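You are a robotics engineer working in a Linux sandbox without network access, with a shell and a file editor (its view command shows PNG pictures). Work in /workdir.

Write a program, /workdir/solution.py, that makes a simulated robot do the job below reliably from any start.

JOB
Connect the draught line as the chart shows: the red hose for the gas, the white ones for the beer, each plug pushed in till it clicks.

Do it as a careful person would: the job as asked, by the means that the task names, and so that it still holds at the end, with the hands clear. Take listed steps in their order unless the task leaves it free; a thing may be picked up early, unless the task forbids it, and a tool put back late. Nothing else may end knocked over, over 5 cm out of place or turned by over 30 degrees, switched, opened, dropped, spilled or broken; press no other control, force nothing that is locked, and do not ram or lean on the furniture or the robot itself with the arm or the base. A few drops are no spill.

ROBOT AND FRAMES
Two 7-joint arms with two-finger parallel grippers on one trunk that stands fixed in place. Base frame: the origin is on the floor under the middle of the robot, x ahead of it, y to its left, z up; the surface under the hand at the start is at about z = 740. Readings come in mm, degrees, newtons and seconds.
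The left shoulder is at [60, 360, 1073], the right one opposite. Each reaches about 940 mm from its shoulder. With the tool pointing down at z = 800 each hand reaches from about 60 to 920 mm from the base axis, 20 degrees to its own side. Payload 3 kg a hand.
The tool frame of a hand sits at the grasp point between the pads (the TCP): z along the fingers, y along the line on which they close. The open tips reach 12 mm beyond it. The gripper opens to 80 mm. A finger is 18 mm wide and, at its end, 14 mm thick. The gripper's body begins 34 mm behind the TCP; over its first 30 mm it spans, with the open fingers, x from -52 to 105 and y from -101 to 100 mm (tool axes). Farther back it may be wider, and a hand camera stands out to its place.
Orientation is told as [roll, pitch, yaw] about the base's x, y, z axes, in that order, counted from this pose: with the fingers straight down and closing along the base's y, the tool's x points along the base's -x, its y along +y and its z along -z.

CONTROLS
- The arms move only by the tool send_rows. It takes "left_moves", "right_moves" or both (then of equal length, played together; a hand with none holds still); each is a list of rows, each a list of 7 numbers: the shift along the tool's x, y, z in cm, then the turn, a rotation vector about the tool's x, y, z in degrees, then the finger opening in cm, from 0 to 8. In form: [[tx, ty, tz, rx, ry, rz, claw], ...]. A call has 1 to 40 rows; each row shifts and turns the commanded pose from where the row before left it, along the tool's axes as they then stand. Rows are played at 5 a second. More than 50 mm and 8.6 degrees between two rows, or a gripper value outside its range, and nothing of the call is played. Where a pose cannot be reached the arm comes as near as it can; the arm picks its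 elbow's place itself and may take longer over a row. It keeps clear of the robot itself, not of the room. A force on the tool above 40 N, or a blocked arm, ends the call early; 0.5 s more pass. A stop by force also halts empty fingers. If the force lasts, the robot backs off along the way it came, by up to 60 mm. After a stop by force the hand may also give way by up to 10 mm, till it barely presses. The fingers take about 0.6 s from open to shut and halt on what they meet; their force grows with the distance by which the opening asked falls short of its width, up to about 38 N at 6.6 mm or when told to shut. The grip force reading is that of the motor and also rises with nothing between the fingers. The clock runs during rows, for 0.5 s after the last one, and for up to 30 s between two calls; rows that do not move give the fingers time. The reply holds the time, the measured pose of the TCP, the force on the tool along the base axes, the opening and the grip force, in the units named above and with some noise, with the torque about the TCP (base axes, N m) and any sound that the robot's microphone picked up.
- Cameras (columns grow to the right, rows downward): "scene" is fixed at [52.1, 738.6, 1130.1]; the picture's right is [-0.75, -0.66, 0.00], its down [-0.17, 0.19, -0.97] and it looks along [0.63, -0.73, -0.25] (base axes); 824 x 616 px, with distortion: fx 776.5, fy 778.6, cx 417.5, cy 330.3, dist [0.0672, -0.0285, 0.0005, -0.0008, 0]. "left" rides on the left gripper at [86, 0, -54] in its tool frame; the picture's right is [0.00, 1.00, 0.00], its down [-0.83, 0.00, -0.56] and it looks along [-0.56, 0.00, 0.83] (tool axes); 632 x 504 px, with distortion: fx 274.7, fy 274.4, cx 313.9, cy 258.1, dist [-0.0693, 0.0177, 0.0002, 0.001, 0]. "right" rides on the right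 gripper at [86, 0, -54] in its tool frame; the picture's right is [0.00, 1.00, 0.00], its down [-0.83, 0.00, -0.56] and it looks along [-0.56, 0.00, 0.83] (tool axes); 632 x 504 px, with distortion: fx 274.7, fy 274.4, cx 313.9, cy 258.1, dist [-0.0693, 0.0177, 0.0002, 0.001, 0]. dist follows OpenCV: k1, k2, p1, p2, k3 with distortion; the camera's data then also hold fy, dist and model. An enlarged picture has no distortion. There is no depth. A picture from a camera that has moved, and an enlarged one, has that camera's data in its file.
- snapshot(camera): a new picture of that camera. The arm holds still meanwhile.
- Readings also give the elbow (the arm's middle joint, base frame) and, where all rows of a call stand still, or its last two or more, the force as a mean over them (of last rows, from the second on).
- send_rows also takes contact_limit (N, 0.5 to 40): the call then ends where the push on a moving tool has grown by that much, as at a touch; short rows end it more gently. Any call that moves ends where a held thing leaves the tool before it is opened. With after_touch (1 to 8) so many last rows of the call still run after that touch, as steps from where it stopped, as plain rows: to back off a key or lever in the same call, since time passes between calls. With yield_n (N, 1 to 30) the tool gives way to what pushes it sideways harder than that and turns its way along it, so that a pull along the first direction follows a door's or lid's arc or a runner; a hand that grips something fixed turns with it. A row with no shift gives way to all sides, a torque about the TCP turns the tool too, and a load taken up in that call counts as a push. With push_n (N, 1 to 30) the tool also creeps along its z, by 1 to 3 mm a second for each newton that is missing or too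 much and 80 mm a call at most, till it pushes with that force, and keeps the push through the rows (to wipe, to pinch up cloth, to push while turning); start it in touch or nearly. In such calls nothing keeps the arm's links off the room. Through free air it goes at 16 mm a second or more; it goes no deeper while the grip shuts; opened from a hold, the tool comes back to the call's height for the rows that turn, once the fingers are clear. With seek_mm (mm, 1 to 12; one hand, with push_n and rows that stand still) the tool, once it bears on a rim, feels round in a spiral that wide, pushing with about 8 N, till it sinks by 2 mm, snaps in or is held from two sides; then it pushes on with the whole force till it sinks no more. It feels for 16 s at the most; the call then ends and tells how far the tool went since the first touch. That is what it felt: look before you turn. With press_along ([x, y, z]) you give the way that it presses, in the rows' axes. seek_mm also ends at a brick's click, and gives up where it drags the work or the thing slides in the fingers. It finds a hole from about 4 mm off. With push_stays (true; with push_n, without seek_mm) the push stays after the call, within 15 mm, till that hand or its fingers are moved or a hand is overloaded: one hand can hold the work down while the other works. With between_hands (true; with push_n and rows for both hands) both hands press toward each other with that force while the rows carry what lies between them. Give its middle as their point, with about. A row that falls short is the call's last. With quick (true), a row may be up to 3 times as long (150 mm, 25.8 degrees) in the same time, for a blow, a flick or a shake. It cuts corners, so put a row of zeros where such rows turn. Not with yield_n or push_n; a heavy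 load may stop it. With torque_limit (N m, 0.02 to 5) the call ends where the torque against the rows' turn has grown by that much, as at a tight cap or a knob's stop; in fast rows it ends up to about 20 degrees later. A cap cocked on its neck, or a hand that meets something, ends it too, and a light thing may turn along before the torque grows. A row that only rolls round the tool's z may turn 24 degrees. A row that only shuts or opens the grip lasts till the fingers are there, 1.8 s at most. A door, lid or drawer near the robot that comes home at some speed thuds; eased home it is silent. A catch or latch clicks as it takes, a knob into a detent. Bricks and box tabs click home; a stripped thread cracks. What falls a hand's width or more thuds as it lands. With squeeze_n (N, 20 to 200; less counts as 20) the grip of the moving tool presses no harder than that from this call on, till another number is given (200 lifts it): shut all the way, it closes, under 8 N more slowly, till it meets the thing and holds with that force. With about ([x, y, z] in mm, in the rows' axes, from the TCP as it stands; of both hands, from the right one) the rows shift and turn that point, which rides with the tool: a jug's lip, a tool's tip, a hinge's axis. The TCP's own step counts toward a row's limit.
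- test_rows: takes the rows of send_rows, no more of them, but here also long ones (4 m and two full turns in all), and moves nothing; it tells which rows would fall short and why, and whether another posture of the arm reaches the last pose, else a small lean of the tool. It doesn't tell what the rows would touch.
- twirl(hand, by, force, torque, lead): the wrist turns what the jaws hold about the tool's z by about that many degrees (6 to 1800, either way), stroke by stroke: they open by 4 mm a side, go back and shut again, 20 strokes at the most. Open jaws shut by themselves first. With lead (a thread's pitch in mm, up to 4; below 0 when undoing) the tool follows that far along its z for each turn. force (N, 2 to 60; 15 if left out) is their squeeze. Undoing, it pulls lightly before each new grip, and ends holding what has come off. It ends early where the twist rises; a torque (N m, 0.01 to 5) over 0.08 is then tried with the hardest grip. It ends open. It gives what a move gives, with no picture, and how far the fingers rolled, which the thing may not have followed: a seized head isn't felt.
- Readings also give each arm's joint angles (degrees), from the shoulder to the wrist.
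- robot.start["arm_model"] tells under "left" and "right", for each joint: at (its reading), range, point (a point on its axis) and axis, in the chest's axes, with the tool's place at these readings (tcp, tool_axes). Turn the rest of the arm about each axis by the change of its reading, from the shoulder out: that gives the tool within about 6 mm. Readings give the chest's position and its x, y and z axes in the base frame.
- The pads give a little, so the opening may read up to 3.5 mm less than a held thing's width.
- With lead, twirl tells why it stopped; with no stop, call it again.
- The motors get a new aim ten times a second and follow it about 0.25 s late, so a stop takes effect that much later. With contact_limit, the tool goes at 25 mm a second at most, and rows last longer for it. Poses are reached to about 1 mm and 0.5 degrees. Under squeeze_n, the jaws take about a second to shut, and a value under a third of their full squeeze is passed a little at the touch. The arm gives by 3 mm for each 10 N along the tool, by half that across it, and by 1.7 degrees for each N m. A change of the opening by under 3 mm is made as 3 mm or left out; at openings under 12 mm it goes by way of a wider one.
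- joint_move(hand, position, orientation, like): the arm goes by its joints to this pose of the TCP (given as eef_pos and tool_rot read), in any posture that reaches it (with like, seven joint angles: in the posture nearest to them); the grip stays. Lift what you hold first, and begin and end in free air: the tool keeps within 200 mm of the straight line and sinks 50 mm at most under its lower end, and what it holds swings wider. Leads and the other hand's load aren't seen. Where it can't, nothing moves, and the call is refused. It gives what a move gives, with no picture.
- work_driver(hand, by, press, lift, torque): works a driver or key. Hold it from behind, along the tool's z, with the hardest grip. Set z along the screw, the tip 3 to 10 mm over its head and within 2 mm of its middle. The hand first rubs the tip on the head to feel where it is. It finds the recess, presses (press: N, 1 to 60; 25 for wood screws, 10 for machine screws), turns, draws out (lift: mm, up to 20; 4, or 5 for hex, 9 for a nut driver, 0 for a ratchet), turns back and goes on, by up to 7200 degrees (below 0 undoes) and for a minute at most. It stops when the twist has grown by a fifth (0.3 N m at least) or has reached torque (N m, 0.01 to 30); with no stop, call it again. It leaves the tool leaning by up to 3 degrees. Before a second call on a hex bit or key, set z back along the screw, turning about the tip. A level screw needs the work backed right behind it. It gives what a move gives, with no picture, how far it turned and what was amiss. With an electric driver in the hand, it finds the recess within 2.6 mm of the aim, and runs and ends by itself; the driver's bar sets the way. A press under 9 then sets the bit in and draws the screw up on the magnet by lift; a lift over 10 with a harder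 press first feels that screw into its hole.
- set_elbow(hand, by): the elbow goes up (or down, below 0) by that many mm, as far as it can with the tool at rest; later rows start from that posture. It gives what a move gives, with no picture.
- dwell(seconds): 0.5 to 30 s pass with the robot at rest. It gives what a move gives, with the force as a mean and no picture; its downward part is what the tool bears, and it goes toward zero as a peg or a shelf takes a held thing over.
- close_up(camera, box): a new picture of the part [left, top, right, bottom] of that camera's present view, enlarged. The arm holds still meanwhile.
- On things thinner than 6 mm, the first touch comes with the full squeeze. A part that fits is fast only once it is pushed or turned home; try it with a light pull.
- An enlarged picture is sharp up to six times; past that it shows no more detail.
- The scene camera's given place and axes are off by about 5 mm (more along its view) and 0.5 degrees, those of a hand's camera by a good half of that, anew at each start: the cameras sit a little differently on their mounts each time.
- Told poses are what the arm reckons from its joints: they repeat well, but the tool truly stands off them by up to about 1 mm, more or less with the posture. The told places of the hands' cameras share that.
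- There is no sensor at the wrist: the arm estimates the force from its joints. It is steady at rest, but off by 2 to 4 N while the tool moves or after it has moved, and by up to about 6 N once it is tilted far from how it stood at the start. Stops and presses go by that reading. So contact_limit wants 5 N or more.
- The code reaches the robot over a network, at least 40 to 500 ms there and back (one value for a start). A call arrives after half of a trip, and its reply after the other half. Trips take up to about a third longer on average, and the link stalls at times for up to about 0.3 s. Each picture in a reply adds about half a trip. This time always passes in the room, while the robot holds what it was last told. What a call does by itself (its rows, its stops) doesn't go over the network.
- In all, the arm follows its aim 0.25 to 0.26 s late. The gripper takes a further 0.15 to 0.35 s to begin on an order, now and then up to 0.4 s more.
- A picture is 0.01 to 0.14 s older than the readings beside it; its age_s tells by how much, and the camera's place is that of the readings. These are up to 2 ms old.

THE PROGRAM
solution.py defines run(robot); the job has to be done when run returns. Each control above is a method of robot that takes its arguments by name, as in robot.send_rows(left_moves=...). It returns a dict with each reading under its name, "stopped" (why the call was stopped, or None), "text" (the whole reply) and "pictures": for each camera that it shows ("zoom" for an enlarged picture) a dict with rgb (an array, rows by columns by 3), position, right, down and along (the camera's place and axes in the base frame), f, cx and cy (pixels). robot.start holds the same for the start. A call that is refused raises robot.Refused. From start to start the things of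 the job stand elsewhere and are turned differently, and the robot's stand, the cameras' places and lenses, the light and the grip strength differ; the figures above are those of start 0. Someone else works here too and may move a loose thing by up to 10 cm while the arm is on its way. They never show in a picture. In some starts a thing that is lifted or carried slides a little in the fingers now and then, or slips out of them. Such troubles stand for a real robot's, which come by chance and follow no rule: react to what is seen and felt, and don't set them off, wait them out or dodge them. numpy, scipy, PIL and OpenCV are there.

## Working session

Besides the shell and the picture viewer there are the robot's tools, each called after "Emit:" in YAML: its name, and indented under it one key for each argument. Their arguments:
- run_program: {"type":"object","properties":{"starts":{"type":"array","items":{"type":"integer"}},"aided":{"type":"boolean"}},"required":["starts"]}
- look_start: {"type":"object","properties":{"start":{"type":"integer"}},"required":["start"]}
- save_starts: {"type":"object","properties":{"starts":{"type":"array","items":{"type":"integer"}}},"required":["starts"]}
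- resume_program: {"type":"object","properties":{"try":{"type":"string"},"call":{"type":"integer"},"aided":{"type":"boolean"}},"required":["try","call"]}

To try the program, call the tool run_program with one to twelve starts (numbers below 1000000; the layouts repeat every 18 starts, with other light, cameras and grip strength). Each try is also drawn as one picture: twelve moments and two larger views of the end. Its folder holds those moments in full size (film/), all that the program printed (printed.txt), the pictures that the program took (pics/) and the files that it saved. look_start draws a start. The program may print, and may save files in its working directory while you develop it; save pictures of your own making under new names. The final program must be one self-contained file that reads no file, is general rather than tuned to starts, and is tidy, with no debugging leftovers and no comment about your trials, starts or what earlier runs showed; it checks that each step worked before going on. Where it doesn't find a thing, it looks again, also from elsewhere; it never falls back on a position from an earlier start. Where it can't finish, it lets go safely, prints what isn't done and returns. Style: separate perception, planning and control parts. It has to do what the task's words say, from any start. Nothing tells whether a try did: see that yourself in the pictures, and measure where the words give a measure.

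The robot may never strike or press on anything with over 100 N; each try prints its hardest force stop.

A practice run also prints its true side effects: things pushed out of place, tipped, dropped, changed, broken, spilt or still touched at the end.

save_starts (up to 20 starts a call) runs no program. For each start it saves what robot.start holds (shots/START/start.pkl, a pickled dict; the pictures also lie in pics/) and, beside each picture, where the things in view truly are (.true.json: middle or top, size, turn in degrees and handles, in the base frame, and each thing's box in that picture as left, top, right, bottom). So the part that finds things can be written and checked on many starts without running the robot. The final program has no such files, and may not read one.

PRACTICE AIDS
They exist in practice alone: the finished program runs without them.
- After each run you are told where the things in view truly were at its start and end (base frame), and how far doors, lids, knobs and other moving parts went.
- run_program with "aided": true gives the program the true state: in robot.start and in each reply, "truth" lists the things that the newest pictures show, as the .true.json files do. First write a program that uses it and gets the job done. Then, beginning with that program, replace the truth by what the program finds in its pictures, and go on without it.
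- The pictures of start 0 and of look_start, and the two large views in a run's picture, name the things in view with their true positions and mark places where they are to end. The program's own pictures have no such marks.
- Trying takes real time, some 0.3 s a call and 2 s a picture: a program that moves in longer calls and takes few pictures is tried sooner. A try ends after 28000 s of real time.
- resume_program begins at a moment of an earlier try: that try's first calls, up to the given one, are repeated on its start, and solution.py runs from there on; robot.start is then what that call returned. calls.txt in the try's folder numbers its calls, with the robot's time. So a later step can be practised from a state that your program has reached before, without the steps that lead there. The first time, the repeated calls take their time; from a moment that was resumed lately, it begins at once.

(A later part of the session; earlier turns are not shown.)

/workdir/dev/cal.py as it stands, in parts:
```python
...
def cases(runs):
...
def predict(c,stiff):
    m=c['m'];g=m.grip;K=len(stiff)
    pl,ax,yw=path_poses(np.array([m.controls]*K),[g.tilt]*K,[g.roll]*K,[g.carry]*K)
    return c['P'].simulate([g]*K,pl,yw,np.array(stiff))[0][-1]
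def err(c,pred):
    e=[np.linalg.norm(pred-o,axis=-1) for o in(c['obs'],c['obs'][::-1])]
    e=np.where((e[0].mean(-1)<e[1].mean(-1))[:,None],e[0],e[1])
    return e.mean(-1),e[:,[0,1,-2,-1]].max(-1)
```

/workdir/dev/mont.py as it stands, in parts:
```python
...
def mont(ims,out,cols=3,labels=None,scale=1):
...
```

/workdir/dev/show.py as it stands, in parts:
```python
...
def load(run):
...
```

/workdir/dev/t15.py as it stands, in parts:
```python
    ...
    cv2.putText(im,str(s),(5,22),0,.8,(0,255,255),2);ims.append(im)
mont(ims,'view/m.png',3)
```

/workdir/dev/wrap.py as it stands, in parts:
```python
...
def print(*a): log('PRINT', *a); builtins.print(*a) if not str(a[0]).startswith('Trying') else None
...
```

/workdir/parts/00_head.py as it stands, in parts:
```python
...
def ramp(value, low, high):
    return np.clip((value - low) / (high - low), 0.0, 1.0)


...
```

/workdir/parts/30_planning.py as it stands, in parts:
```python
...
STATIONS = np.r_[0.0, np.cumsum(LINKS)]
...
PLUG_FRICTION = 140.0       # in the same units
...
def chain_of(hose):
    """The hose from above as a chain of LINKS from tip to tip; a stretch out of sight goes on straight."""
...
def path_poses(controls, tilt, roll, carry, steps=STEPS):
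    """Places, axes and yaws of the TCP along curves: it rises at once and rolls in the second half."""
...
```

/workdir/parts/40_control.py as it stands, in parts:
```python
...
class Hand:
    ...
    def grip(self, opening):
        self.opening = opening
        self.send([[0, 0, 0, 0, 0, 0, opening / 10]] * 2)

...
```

```bash
cd /workdir && for r in 010_start0 010_start6 010_start7 010_start11 009_start0; do echo $r; grep -E "first touch|^MOVE.*(IN|OUT|GAS|BEER)" runs/$r/log.txt | grep -B1 "first touch" | grep -v "^--" | sed -e 's/right hand out of reach.*degrees)/OOR/' -e 's/the [a-z]* tool went since the first touch//' -e 's/cost.*//' | cut -c1-200; done
```

```text
010_start0
MOVE white right COOLER OUT link 21 [579.1 -92.4  84.5] 
   95.8 r [660.5 -27.2 800.2] [0.0, -29.5, -0.1] F [-1.8, -2.4, 1.1] w 15.6 J [38, 60, -2, 65, 151, -33, -121] OOR : [6.4, 0.0, 0.2] stopped in row 5 (right hand): it sank and bears again, or is held 
   117.0 r [642.6 -27.  802.1] [-1.1, -30.2, 0.7] F [-5.7, -2.3, 8.3] w 4.8 J [39, 56, 0, 73, 142, -32, -111] : [-0.5, 0.0, 2.0]
MOVE red left CO2 OUT link 21 [553.2  50.5 -97.5] 
   212.4 l [672.1 296.2 798.9] [30.6, -21.1, -11.7] F [-2.3, -1.2, -0.9] w 15.6 J [37, 58, -23, 82, 152, -33, -137] : [11.5, -0.3, 0.4] heard: snap stopped in row 5 (left hand): it sank and bears agai
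MOVE white right COOLER IN link 0 [472.9 -32.8  77. ] 
   282.3 r [664.5  37.6 800.4] [-0.4, -28.8, 0.1] F [-2.7, -0.9, 0.2] w 15.6 J [76, 61, -44, 97, 49, 18, 11] : [11.0, 0.4, 0.5] heard: snap stopped in row 5 (right hand): it sank and bears again, or i
MOVE white left FILTER OUT link 21 [ 534.7 -222.1  -79. ] 
   349.8 l [ 671.7 -174.   799.4] [0.4, -24.4, -0.2] F [-1.6, 0.4, -0.3] w 15.9 J [65, 68, -33, 66, 19, 35, 41] : [11.0, 0.0, 0.3] heard: snap stopped in row 5 (left hand): it sank and bears again, or
MOVE white left KEG BEER link 0 [512.   66.1 -86. ] 
   415.5 l [670.7 150.9 800. ] [0.1, -24.1, 0.2] F [-2.7, -0.3, 0.1] w 15.6 J [53, 44, -28, 114, 51, 7, -14] : [11.1, -0.1, 0.4] heard: snap stopped in row 5 (left hand): it sank and bears again, or i
MOVE white left FILTER IN link 21 [460.2  57.7 -86. ] 
   451.4 l [ 671.  -126.4  800. ] [1.1, -22.8, 0.1] F [-1.9, 1.0, -1.1] w 15.6 J [74, 69, -46, 76, 41, 35, 26] : [11.4, -0.4, 1.1] heard: snap stopped in row 5 (left hand): it sank and bears again, or
010_start6
MOVE white right COOLER IN link 21 [493.8  33.3 107. ] 
   125.6 r [614.5  87.2 800. ] [-0.6, -28.5, 0.2] F [-1.9, -3.3, -0.5] w 15.7 J [87, 64, -50, 98, 53, 22, 17] : [11.6, 0.9, 0.9] heard: snap stopped in row 5 (right hand): it sank and bears again, or 
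MOVE white right COOLER OUT link 0 [374.6 -43.9 110.5] 
   223.7 r [614.1  22.5 799.4] [0.3, -29.9, 0.1] F [-10.0, 0.6, 0.1] w 15.7 J [48, 59, -7, 68, 152, -33, -114] OOR : [10.8, -0.2, -0.2] heard: snap
MOVE white right FILTER IN link 0 [432.2 125.9 245.5] 
   838.1 r [609.9 -75.7 796.8] [-0.1, -24.1, 0.2] F [-0.5, -2.0, -1.5] w 15.7 J [73, 46, -37, 118, 60, 9, -10] : [5.2, 0.0, -1.7] stopped in row 5 (right hand): it sank and bears again, or is held fro
   851.0 r [609.8 -75.4 796.2] [-0.1, -24.5, -0.5] F [-0.1, -2.2, -1.4] w 15.7 J [72, 46, -37, 118, 59, 8, -8] : [5.1, 0.4, -1.9] stopped in row 5 (right hand): it sank and bears again, or is held fro
MOVE red left CO2 OUT link 21 [447.4 109.  -99.5] 
   944.3 l [616.  346.9 799.5] [30.8, -20.7, -11.3] F [-5.8, 2.1, -0.6] w 15.7 J [45, 51, -34, 102, 156, -22, -138] : [5.3, -0.6, 0.5] stopped in row 5 (left hand): it sank and bears again, or is held
   965.8 l [592.9 347.1 800.2] [30.1, -21.4, -12.0] F [-10.3, -2.4, -0.5] w 6.4 J [49, 48, -33, 110, 145, -18, -125] : [0.3, 0.3, 0.0]
010_start7
MOVE white right COOLER IN link 0 [617.4  25.9  67.5] 
   94.3 r [713.4 137.4 799.9] [-0.7, -27.3, 0.2] F [-0.8, -1.7, 1.2] w 15.6 J [66, 73, -43, 65, 32, 34, 32] : [12.0, 0.2, 1.3] heard: snap stopped in row 5 (right hand): it sank and bears again, or is
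MOVE red left CO2 OUT link 21 [ 535.3  189.3 -138.5] 
   300.4 l [716.1 396.6 798.4] [30.3, -20.1, -11.3] F [-2.2, 0.1, -0.3] w 15.6 J [19, 59, -15, 73, 146, -34, -146] left hand out of reach, approached as far as the arm can: row 5 (row 5: joint 5, 6 at
   322.4 l [690.4 395.  799.8] [32.8, -21.3, -13.0] F [-6.5, 0.5, 0.7] w 5.2 J [26, 55, -19, 86, 138, -28, -133] : [0.1, -1.8, 2.9]
MOVE white right COOLER OUT link 0 [544.5  49.5  80.5] 
   465.0 r [715.7  72.9 799.1] [-0.3, -29.5, 0.1] F [1.3, 0.3, 0.8] w 15.6 J [70, 69, -45, 80, 44, 25, 19] : [11.5, 0.1, 0.3] heard: snap stopped in row 5 (right hand): it sank and bears again, or is 
MOVE white left KEG BEER link 0 [510.2 230.9 -78.5] 
   645.4 l [720.9 250.8 799.6] [0.0, -23.5, -0.1] F [-1.8, 0.6, -1.1] w 15.9 J [37, 44, -23, 110, 51, 9, -26] : [11.2, 0.0, 0.5] heard: snap stopped in row 5 (left hand): it sank and bears again, or i
MOVE white left FILTER OUT link 21 [529.1  -8.  -86. ] 
   968.0 l [721.5 -74.2 799.4] [0.3, -23.7, -0.1] F [-1.8, 1.9, -1.5] w 15.6 J [65, 68, -42, 75, 39, 32, 20] : [11.4, -0.4, 0.2] heard: snap stopped in row 5 (left hand): it sank and bears again, or i
010_start11
MOVE white right COOLER IN link 21 [ 660.6 -115.6   86. ] 
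   87.7 r [763.6 -12.8 800.1] [-0.6, -28.4, -0.1] F [-1.9, -3.3, -2.2] w 15.5 J [59, 65, -39, 81, 41, 22, 11] : [16.0, 0.3, -1.4] heard: snap stopped in row 5 (right hand): it sank and bears again, or
MOVE white right FILTER OUT link 21 [ 677.  -161.1  -56. ] 
   160.0 r [ 772.9 -224.   800.2] [-0.4, -23.5, 0.3] F [-0.7, -2.6, -2.1] w 15.5 J [2, 46, 6, 98, -34, 13, 38] : [11.1, -0.3, 0.5] heard: snap stopped in row 5 (right hand): it sank and bears again, o
MOVE red left CO2 OUT link 21 [ 597.4   -6.4 -124. ] 
   296.6 l [772.5 246.8 798.4] [29.7, -17.9, -9.3] F [-3.0, -0.6, 2.9] w 15.5 J [64, 79, -63, 91, 49, 36, -6] : [16.4, -0.1, -0.6] heard: snap stopped in row 5 (left hand): it sank and bears again, or
MOVE white left KEG BEER link 0 [ 578.3  176.4 -148. ] 
   430.9 l [771.8 101.2 800.1] [0.2, -23.9, 0.2] F [-2.1, 1.0, 1.9] w 15.5 J [50, 58, -34, 88, 41, 21, 0] : [11.4, -0.3, 0.4] heard: snap stopped in row 5 (left hand): it sank and bears again, or is h
MOVE white right COOLER OUT link 0 [ 657.6 -126.8   64. ] 
   587.3 r [765.4 -77.1 799.1] [-0.1, -29.0, -0.3] F [-1.1, -2.6, -0.8] w 15.5 J [53, 59, -33, 90, 41, 14, 2] : [12.2, 0.5, 0.2] heard: snap stopped in row 5 (right hand): it sank and bears again, or 
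MOVE white right COOLER IN link 21 [572.5 -67.3  80.5] 
   792.2 r [759.7 -13.  800.6] [-0.5, -28.7, 0.4] F [-2.4, -2.4, 0.8] w 16.6 J [59, 64, -38, 83, 40, 20, 10] : [4.8, 0.4, 0.2] stops so far: 3, the hardest at 54 N stopped in row 5 (right hand): it sa
   814.9 r [740.9 -13.2 801.1] [-1.3, -29.8, 0.8] F [-8.3, -3.0, 5.5] w 4.3 J [61, 61, -37, 88, 37, 16, 12] : [0.3, -0.3, -0.3] stops so far: 3, the hardest at 54 N
MOVE white right TAP IN link 21 [ 672.4 -214.6  -50.5] 
   910.5 r [ 770.8 -320.3  799.7] [-0.1, -23.8, 0.1] F [-2.3, -3.5, -1.0] w 15.8 J [-7, 45, 9, 102, -32, 9, 28] : [16.2, -1.6, -1.0] heard: snap stops so far: 3, the hardest at 54 N stopped in row 5 (
009_start0
MOVE white right FILTER OUT link 21 [531.6 -36.   82.5] 
   96.3 r [ 670.1 -173.6  799.8] [-0.4, -24.0, 0.3] F [0.5, -0.5, -1.4] w 15.9 J [51, 43, -28, 116, 55, 6, -20] : [14.6, 0.1, 0.8] heard: snap stopped in row 5 (right hand): it sank and bears again, o
MOVE white right COOLER IN link 21 [503.1 -16.2  75. ] 
   155.8 r [664.9  37.8 800.4] [-0.9, -28.8, 0.5] F [1.3, -0.6, -0.2] w 15.6 J [78, 63, -46, 96, 52, 20, 10] : [11.4, 0.1, 0.6] heard: snap stopped in row 5 (right hand): it sank and bears again, or i
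MOVE white left KEG BEER link 21 [506.4 102.2 -90. ] 
   195.6 l [671.6 150.8 800.2] [0.2, -24.0, -0.1] F [-2.6, -0.4, 0.0] w 15.6 J [56, 45, -31, 114, 55, 9, -17] : [11.2, -0.1, 0.4] heard: snap stopped in row 5 (left hand): it sank and bears again, or 
MOVE white left FILTER IN link 21 [495.7  12.2 -82.5] 
   275.8 l [ 671.  -126.2  799.8] [0.4, -24.0, -0.1] F [-0.9, 0.3, -0.8] w 15.9 J [72, 66, -42, 78, 35, 31, 28] : [10.9, -0.2, 0.4] heard: snap stopped in row 5 (left hand): it sank and bears again, o
MOVE red left CO2 OUT link 21 [546.4 130.1 -52.5] 
   370.9 l [671.4 296.  799.1] [30.6, -21.1, -11.8] F [-1.8, 0.7, -1.2] w 15.6 J [68, 60, -52, 120, 43, 11, -10] : [11.3, -0.3, 0.3] heard: snap stopped in row 5 (left hand): it sank and bears again, 
MOVE red left KEG GAS link 21 [524.1 114.8 -75. ] 
   430.0 l [672.3 199.  799.2] [0.3, -23.7, -0.3] F [-1.1, 0.1, -0.4] w 15.9 J [1, 51, 29, 89, 118, -33, -113] : [11.3, -0.1, -0.1] heard: snap stopped in row 5 (left hand): it sank and bears again, o
```

```bash
cd /workdir && ls runs/010_start0 runs/010_start0/film | head -40; cat runs/010_start0/film/*11*.json 2>/dev/null | head -c 600; ls runs/009_start0/pics | tail -5
```

```text
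runs/010_start0:
calls.txt
film
film.png
log.txt
pics
printed.txt
rec.pkl
solution.py

runs/010_start0/film:
00_0s.png
01_38s.png
02_83s.png
03_144s.png
04_217s.png
05_319s.png
06_397s.png
07_555s.png
08_758s.png
09_939s.png
10_1096s.png
11_1261s.png
281_zoom.png
283_zoom.json
283_zoom.png
284_zoom.json
284_zoom.png
```

View /workdir/runs/010_start0/film/07_555s.png

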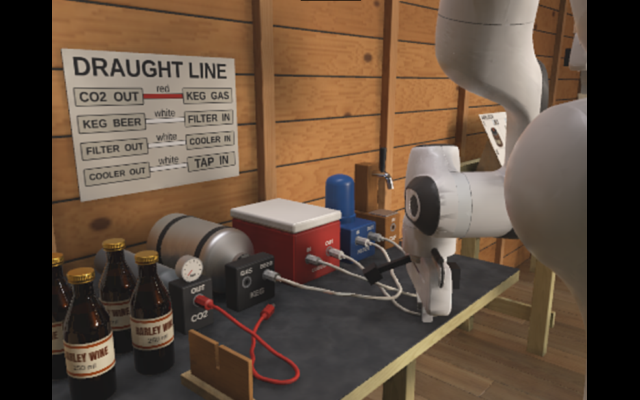

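```bash
cd /workdir && export OMP_NUM_THREADS=1; cat > dev/t13.py <<'E'
exec(open('/workdir/dev/cal.py').read())
C=cases(sys.argv[1:]);L=np.array([140,170,200,230,260,300,350.])
C=[c for c in C if not c['second']]
kind=np.array([('I' if c['m'].grip.port else 'h' if c['m'].hose.ports else 'd') for c in C]);print(''.join(kind))
for PLUG_FRICTION in(140,320,700):
  for U in(60,130,220):
    U_BEND = np.diff(ramp((STATIONS[:-1] + STATIONS[1:] - STATIONS[-1]) / 2, -U, U))
    E=np.minimum(np.array([err(c,predict(c,L**3)) for c in C]),80)
    print(PLUG_FRICTION,U,*[k+str(E[kind==k,1].mean(0).round().astype(int)) for k in 'Idh'])
E
time python3 dev/t13.py runs/009_start0 runs/010_start*
```

```text
IhIhdhdIhdIdIhhIhhhhhhhhhhhhhhIhdIdIhdIhhhhhhhhhhhhhhhhhhhhhhhhddIdIddddddddIddIhdhIhIhhdIhhhhhhhhhhhhhhhhhh
140 60 I[52 39 48 55 66 70 70] d[25 24 22 30 38 49 53] h[39 42 49 67 74 77 78]
140 130 I[51 37 46 56 65 72 71] d[26 24 21 27 34 43 51] h[41 42 45 56 71 76 77]
140 220 I[53 37 45 59 68 69 71] d[26 25 22 26 31 38 45] h[42 45 46 49 59 74 77]
320 60 I[56 51 40 44 48 60 70] d[31 26 24 23 24 34 46] h[38 39 42 46 56 72 76]
320 130 I[56 50 40 41 45 62 71] d[30 26 24 23 23 30 40] h[37 39 42 44 48 66 76]
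320 220 I[57 50 40 37 47 62 71] d[29 26 25 25 24 29 36] h[37 41 44 45 47 55 73]
700 60 I[66 55 52 45 42 46 50] d[35 32 28 25 25 25 28] h[38 38 39 40 43 49 67]
700 130 I[66 56 51 45 42 42 51] d[34 31 28 26 26 25 26] h[37 37 38 41 43 46 56]
700 220 I[66 56 51 44 41 37 52] d[33 30 27 26 27 27 26] h[38 37 38 42 44 45 51]
real	0m20.957s
user	0m20.420s
sys	0m0.448s
```

```bash
cd /workdir && export OMP_NUM_THREADS=1; cat > dev/t16.py <<'E'
exec(open('/workdir/dev/cal.py').read())
C=cases(sys.argv[2:]);C=[c for c in C if not c['second']]
kind=lambda c:'I' if c['m'].grip.port else 'h' if c['m'].hose.ports else 'd'
PLUG_FRICTION=320;U=200;U_BEND = np.diff(ramp((STATIONS[:-1] + STATIONS[1:] - STATIONS[-1]) / 2, -U, U))
ims=[]
for c in C:
    if kind(c)!=sys.argv[1]: continue
    p=predict(c,np.array([190,230,270.])**3);e=err(c,p)[1]
    o=c['o']['scene'];fx=o.face_x;y0=o.sockets['COOLER IN'][1]
    im=np.full((200,380,3),40,np.uint8);px=lambda P:np.int32(np.c_[190-(P[:,1]-y0)/2,20+(fx-P[:,0])/2])
    cv2.polylines(im,[px(np.array([[fx,o.area[1]],[o.area[0],o.area[1]],[o.area[0],o.area[2]],[fx,o.area[2]]]))],True,(90,90,90))
    for h in o.hoses: cv2.polylines(im,[px(chain_of(h))],False,(255,255,255) if h is c['m'].hose else (110,110,110),1)
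    m=c['m'];g=m.grip;cv2.polylines(im,[px(path_poses(m.controls,0,0,0)[0])],False,(0,255,255),1)
    for q,col in zip(p,((120,0,120),(255,100,255),(0,0,200))): cv2.polylines(im,[px(q)],False,col,1)
    cv2.polylines(im,[px(c['obs'])],False,(0,255,0),2)
    cv2.putText(im,'%s %d %s'%(c['name'],g.link,e.astype(int)),(3,192),0,.45,(255,255,0));ims.append(im)
mont(ims[:24],'view/m.png',4)
E
python3 dev/t16.py I runs/009_start0 runs/010_start*
```

```text
(no output)
```

View /workdir/view/m.png

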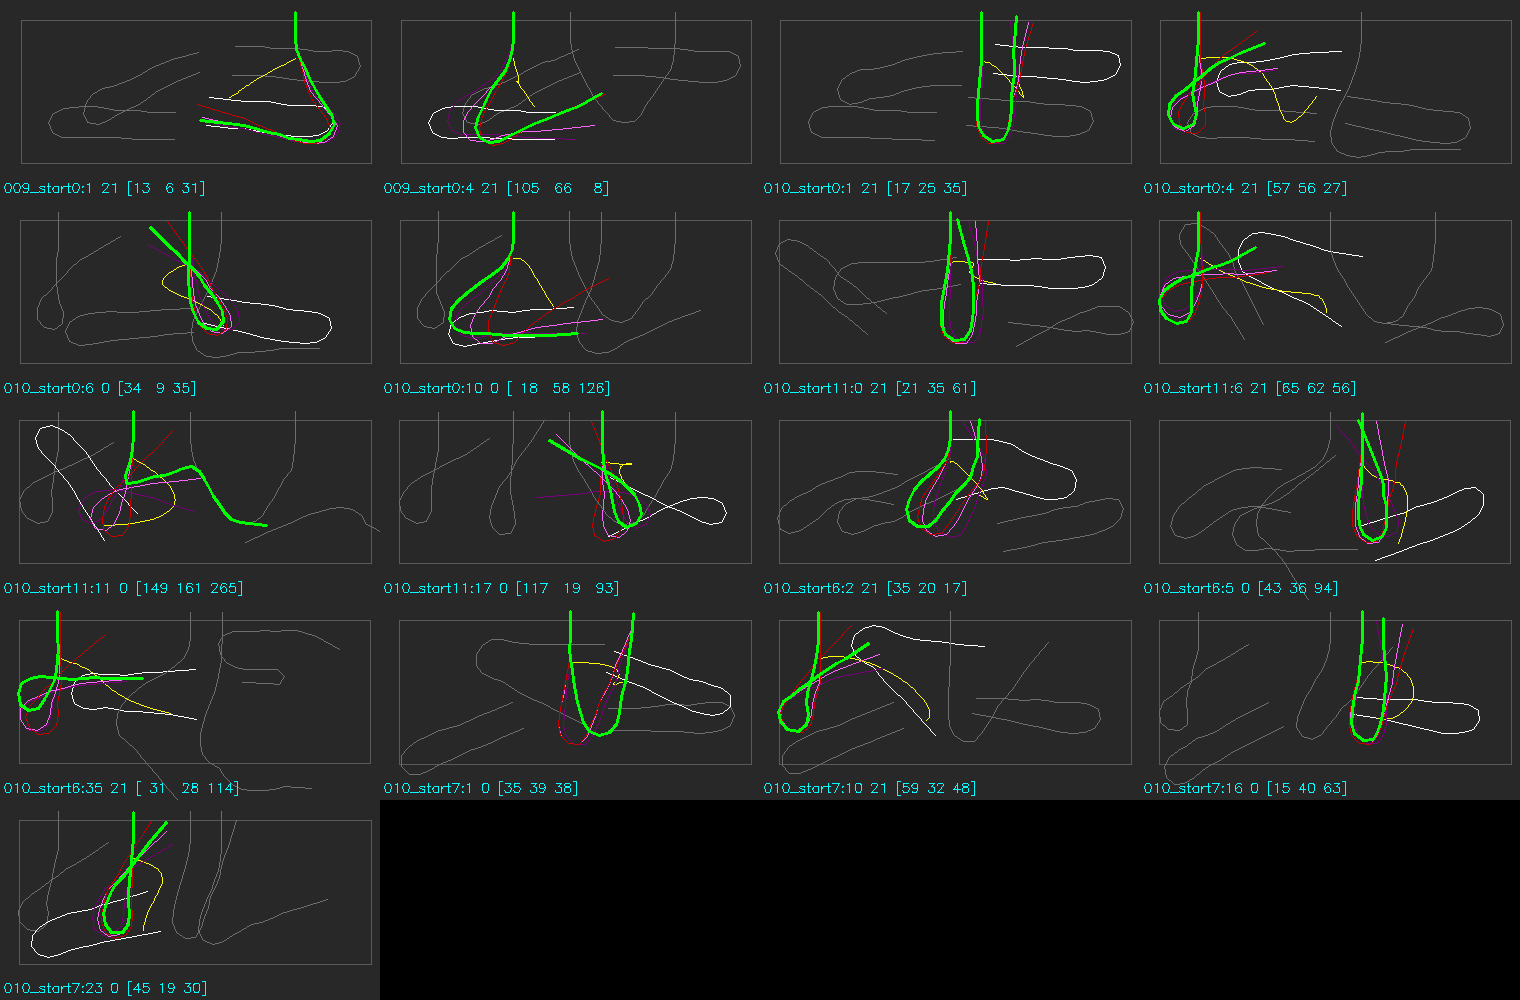

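```bash
cd /workdir && export OMP_NUM_THREADS=1; python3 dev/t16.py d runs/009_start0 runs/010_start*
```

```text
(no output)
```

View /workdir/view/m.png

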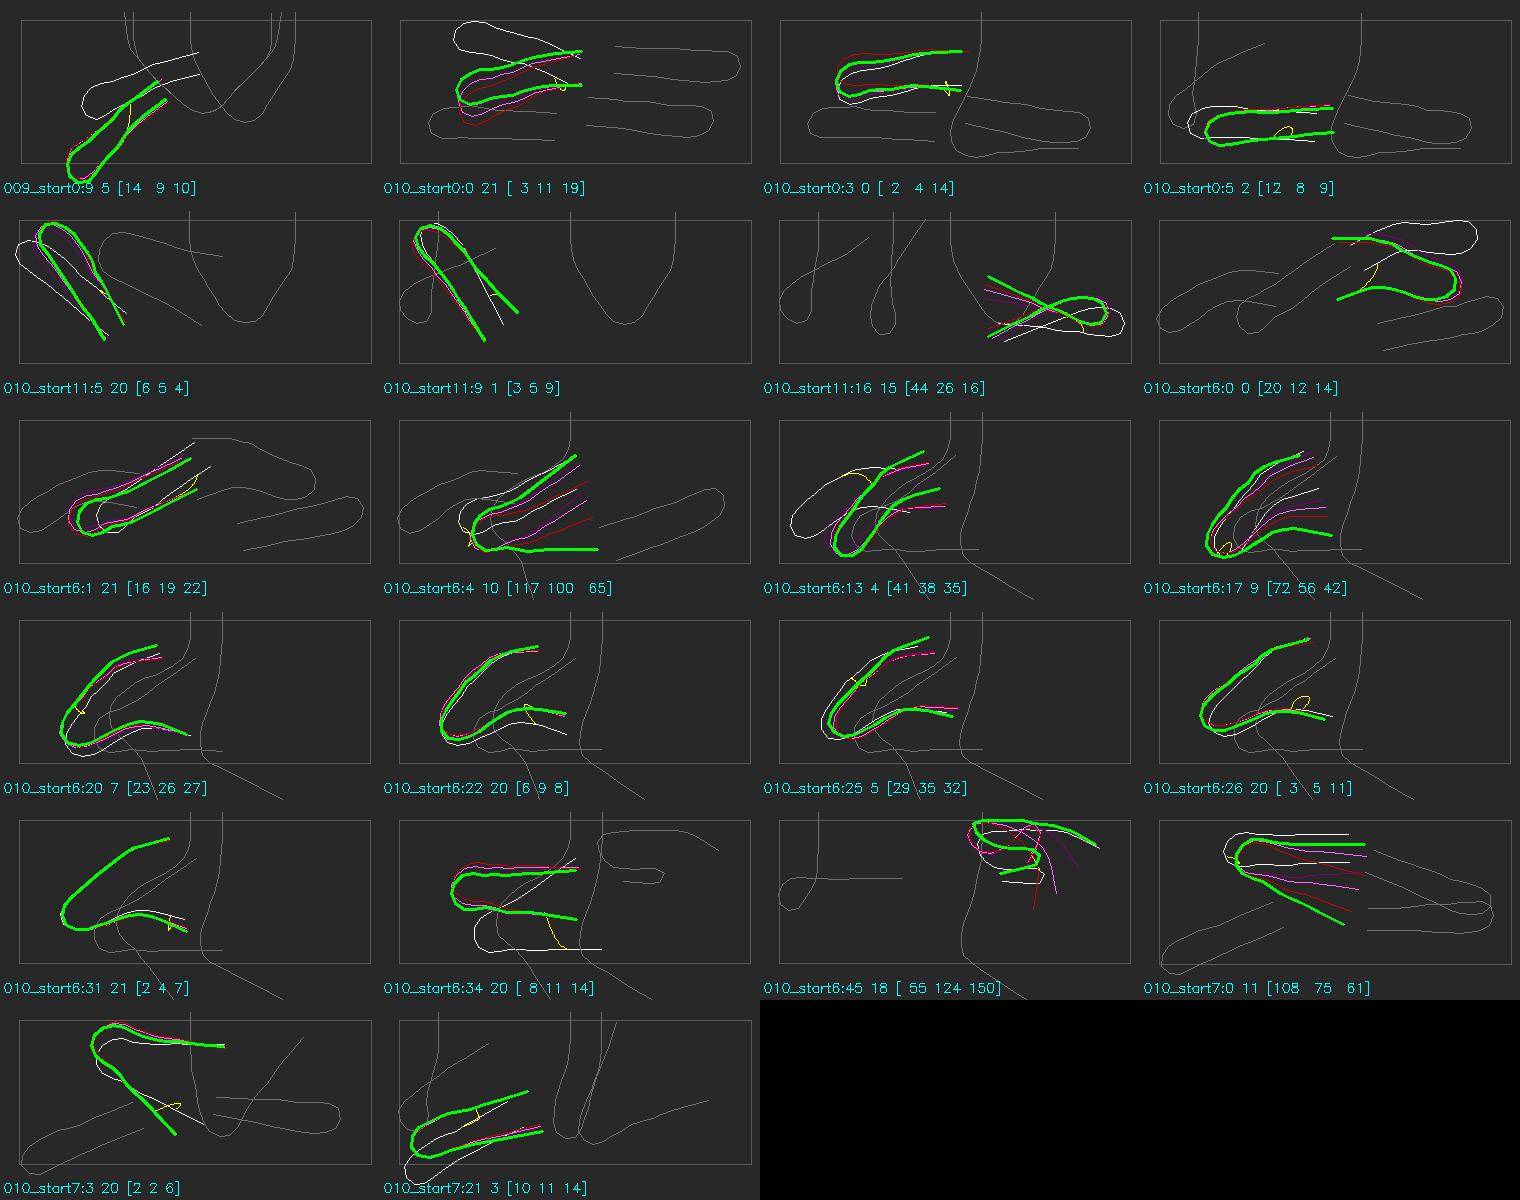

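```bash
cd /workdir && export OMP_NUM_THREADS=1; python3 dev/show.py runs/010_start6 2 8
```

```text
(no output)
```

View /workdir/view/m.png

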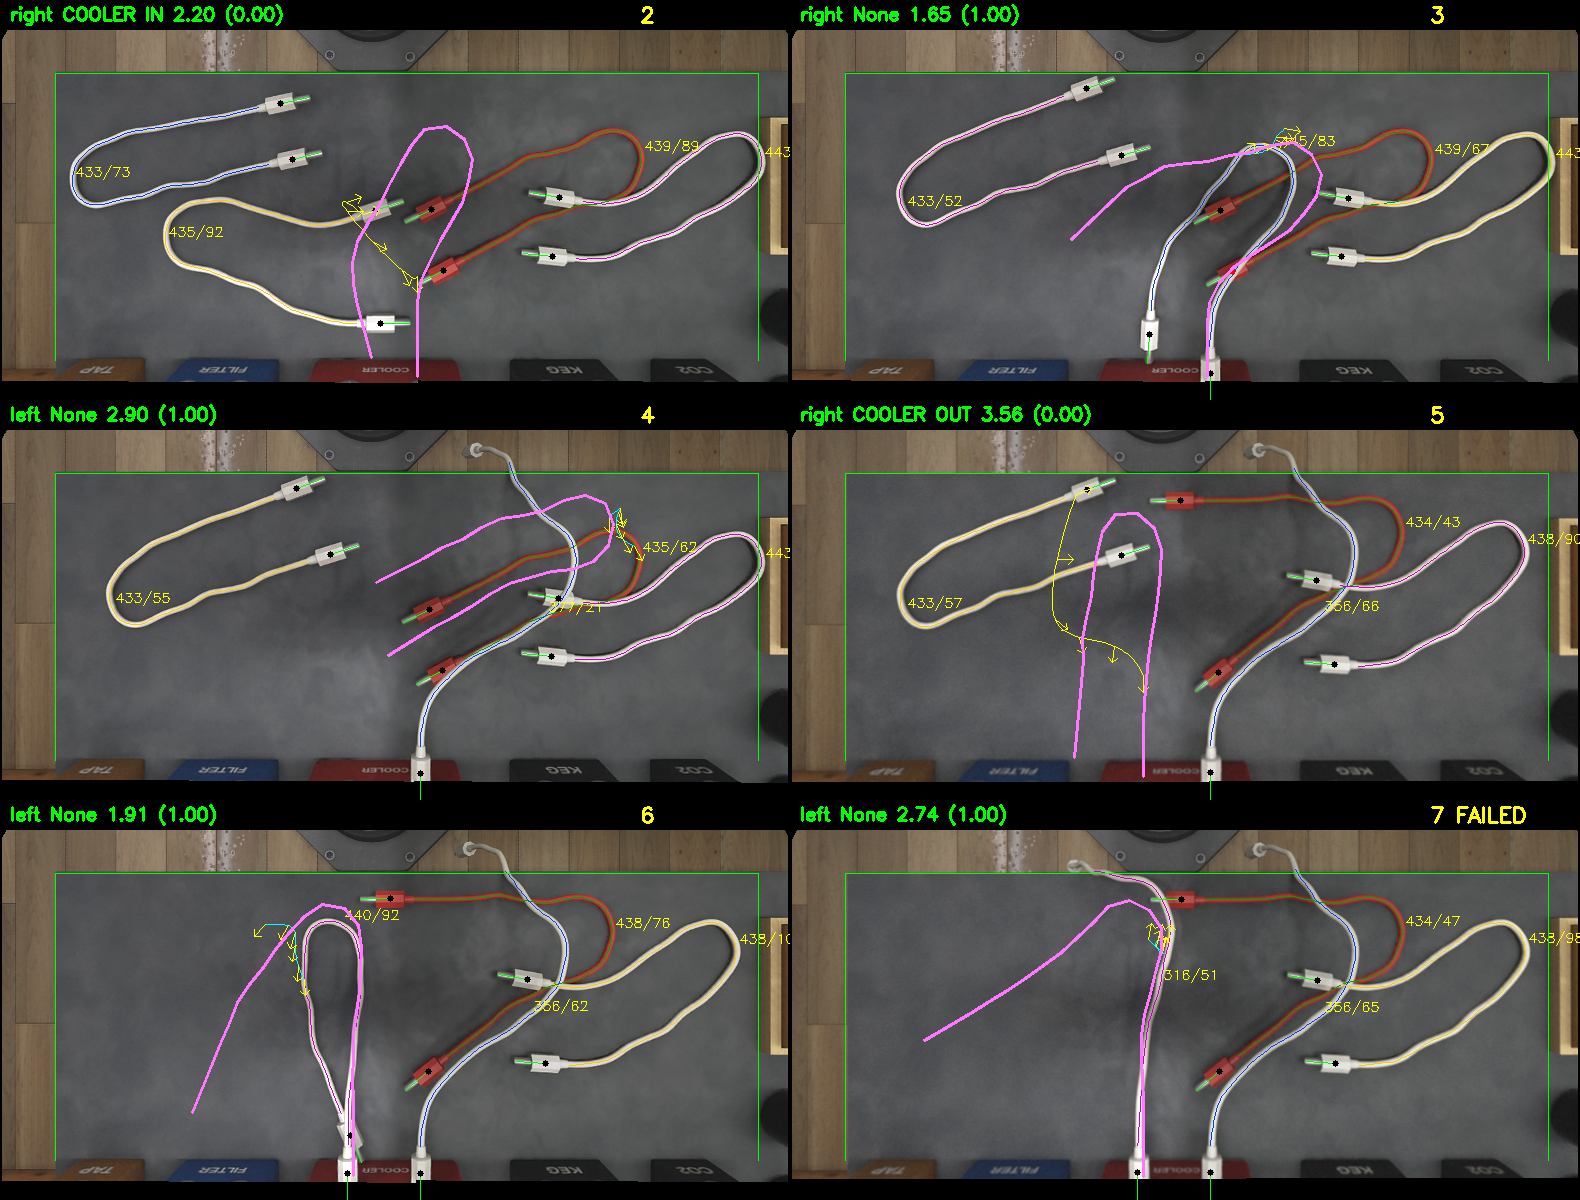

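```bash
cd /workdir && cat dev/t11.py dev/t12.py; python3 - <<'E'
import pickle
st=pickle.load(open('shots/0/start.pkl','rb'))
print(st['arm_model']['right'])
E
```

```text
exec(open('/workdir/dev/lib.py').read())
D=pickle.load(open('dev/plugviews.pkl','rb'));o=[]
Y0={10:(-97,127),11:(-82,120),14:(-82,82),17:(-105,82),6:(-52,105),7:(-90,90)}
for d in D:
    PV=[View(v['pic'],v['p'],v['R'],d['M'][v['side']]) for v in d['PV']]
    for k,col in((0,'red'),(2,'white')):
        t=d['tr'][0 if k==0 else 6];c0=np.array(t['centre'],float);yaw=Y0[d['st']][k//2]
        t0=time.time()
        g=End(np.r_[c0[:2]+[3,-3],748.3],yaw)
        a,qa=fit_plug(PV[k:k+1],col,g,6);a2,q2=fit_plug(PV[k+1:k+2],col,a,4);b,qb=fit_plug(PV[k:k+2],col,a,0)
        F=np.array([heading(a.yaw),heading(a.yaw+90),Z])
        print(d['st'],col,t['tilt'],F@(a.centre-c0),F@(a2.centre-c0),F@(b.centre-c0),np.array([a.yaw,a2.yaw,b.yaw]),np.array([qa,q2,qb])*100,round(time.time()-t0,1))
exec(open('/workdir/dev/lib.py').read())
ims=[]
PD={d['st']:d for d in pickle.load(open('dev/plugviews.pkl','rb'))}
for f in sorted(glob.glob('runs/008*/data.pkl')):
    st=int(f.split('start')[1].split('/')[0]);dx,dy=SH[st]
    D=pickle.load(open(f,'rb'));V=D['views'];M=PD[st]['M'];S=PD[st]['S']['left']
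    mk=lambda v:View(v['pic'],v['p'],v['R'],M[v['side']])
    b=BenchMap([mk(v) for v in V if v['tag']=='tile'],S['KEG GAS'][0],(dy-380,dy+410));area=b.free_area()
    H=[];E=[]
    for c in('red','white'):
        e=find_plugs(b,c,[]);E+=e;H+=trace_hoses(b,c,e,area,[])
    arms={s:Arm(D['start'],s) for s in M};t=time.time()
    sc=Scene(S,area,H,())
    m=choose_move(sc,arms,[],0,np.random.default_rng(0))
    print(st,round(time.time()-t,1),m.grip,m.cost)
    ims.append(draw_move(b,draw(b,H,E,area),m))
mont(ims,'view/m.png',2)
{'at': [19.42, -7.17, 5.7, 126.02, 0.78, 61.05, 24.61], 'range': [[-164.0, 164.0], [-99.0, 99.0], [-164.0, 164.0], [6.0, 174.0], [-164.0, 164.0], [-33.0, 179.0], [-209.0, 119.0]], 'point': [[60.0, -360.0, 0.0], [60.0, -360.0, 0.0], [22.8, -373.1, 313.5], [96.9, -338.3, 323.8], [438.1, -180.1, 210.5], [438.1, -180.1, 210.5], [518.2, -143.3, 103.6]], 'axis': [[0.0, 0.0, 1.0], [-0.3326, 0.9431, 0.0], [-0.1177, -0.0415, 0.9922], [-0.4239, 0.9056, -0.0124], [0.7955, 0.3658, -0.4831], [-0.418, 0.9085, -0.0004], [0.0011, 0.0001, -1.0]], 'slides': [False, False, False, False, False, False, False], 'tcp': [518.3, -143.3, 3.6], 'tool_axes': [[-1.0, -0.0017, -0.0011], [-0.0017, 1.0, 0.0], [0.0011, 0.0001, -1.0]]}
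```

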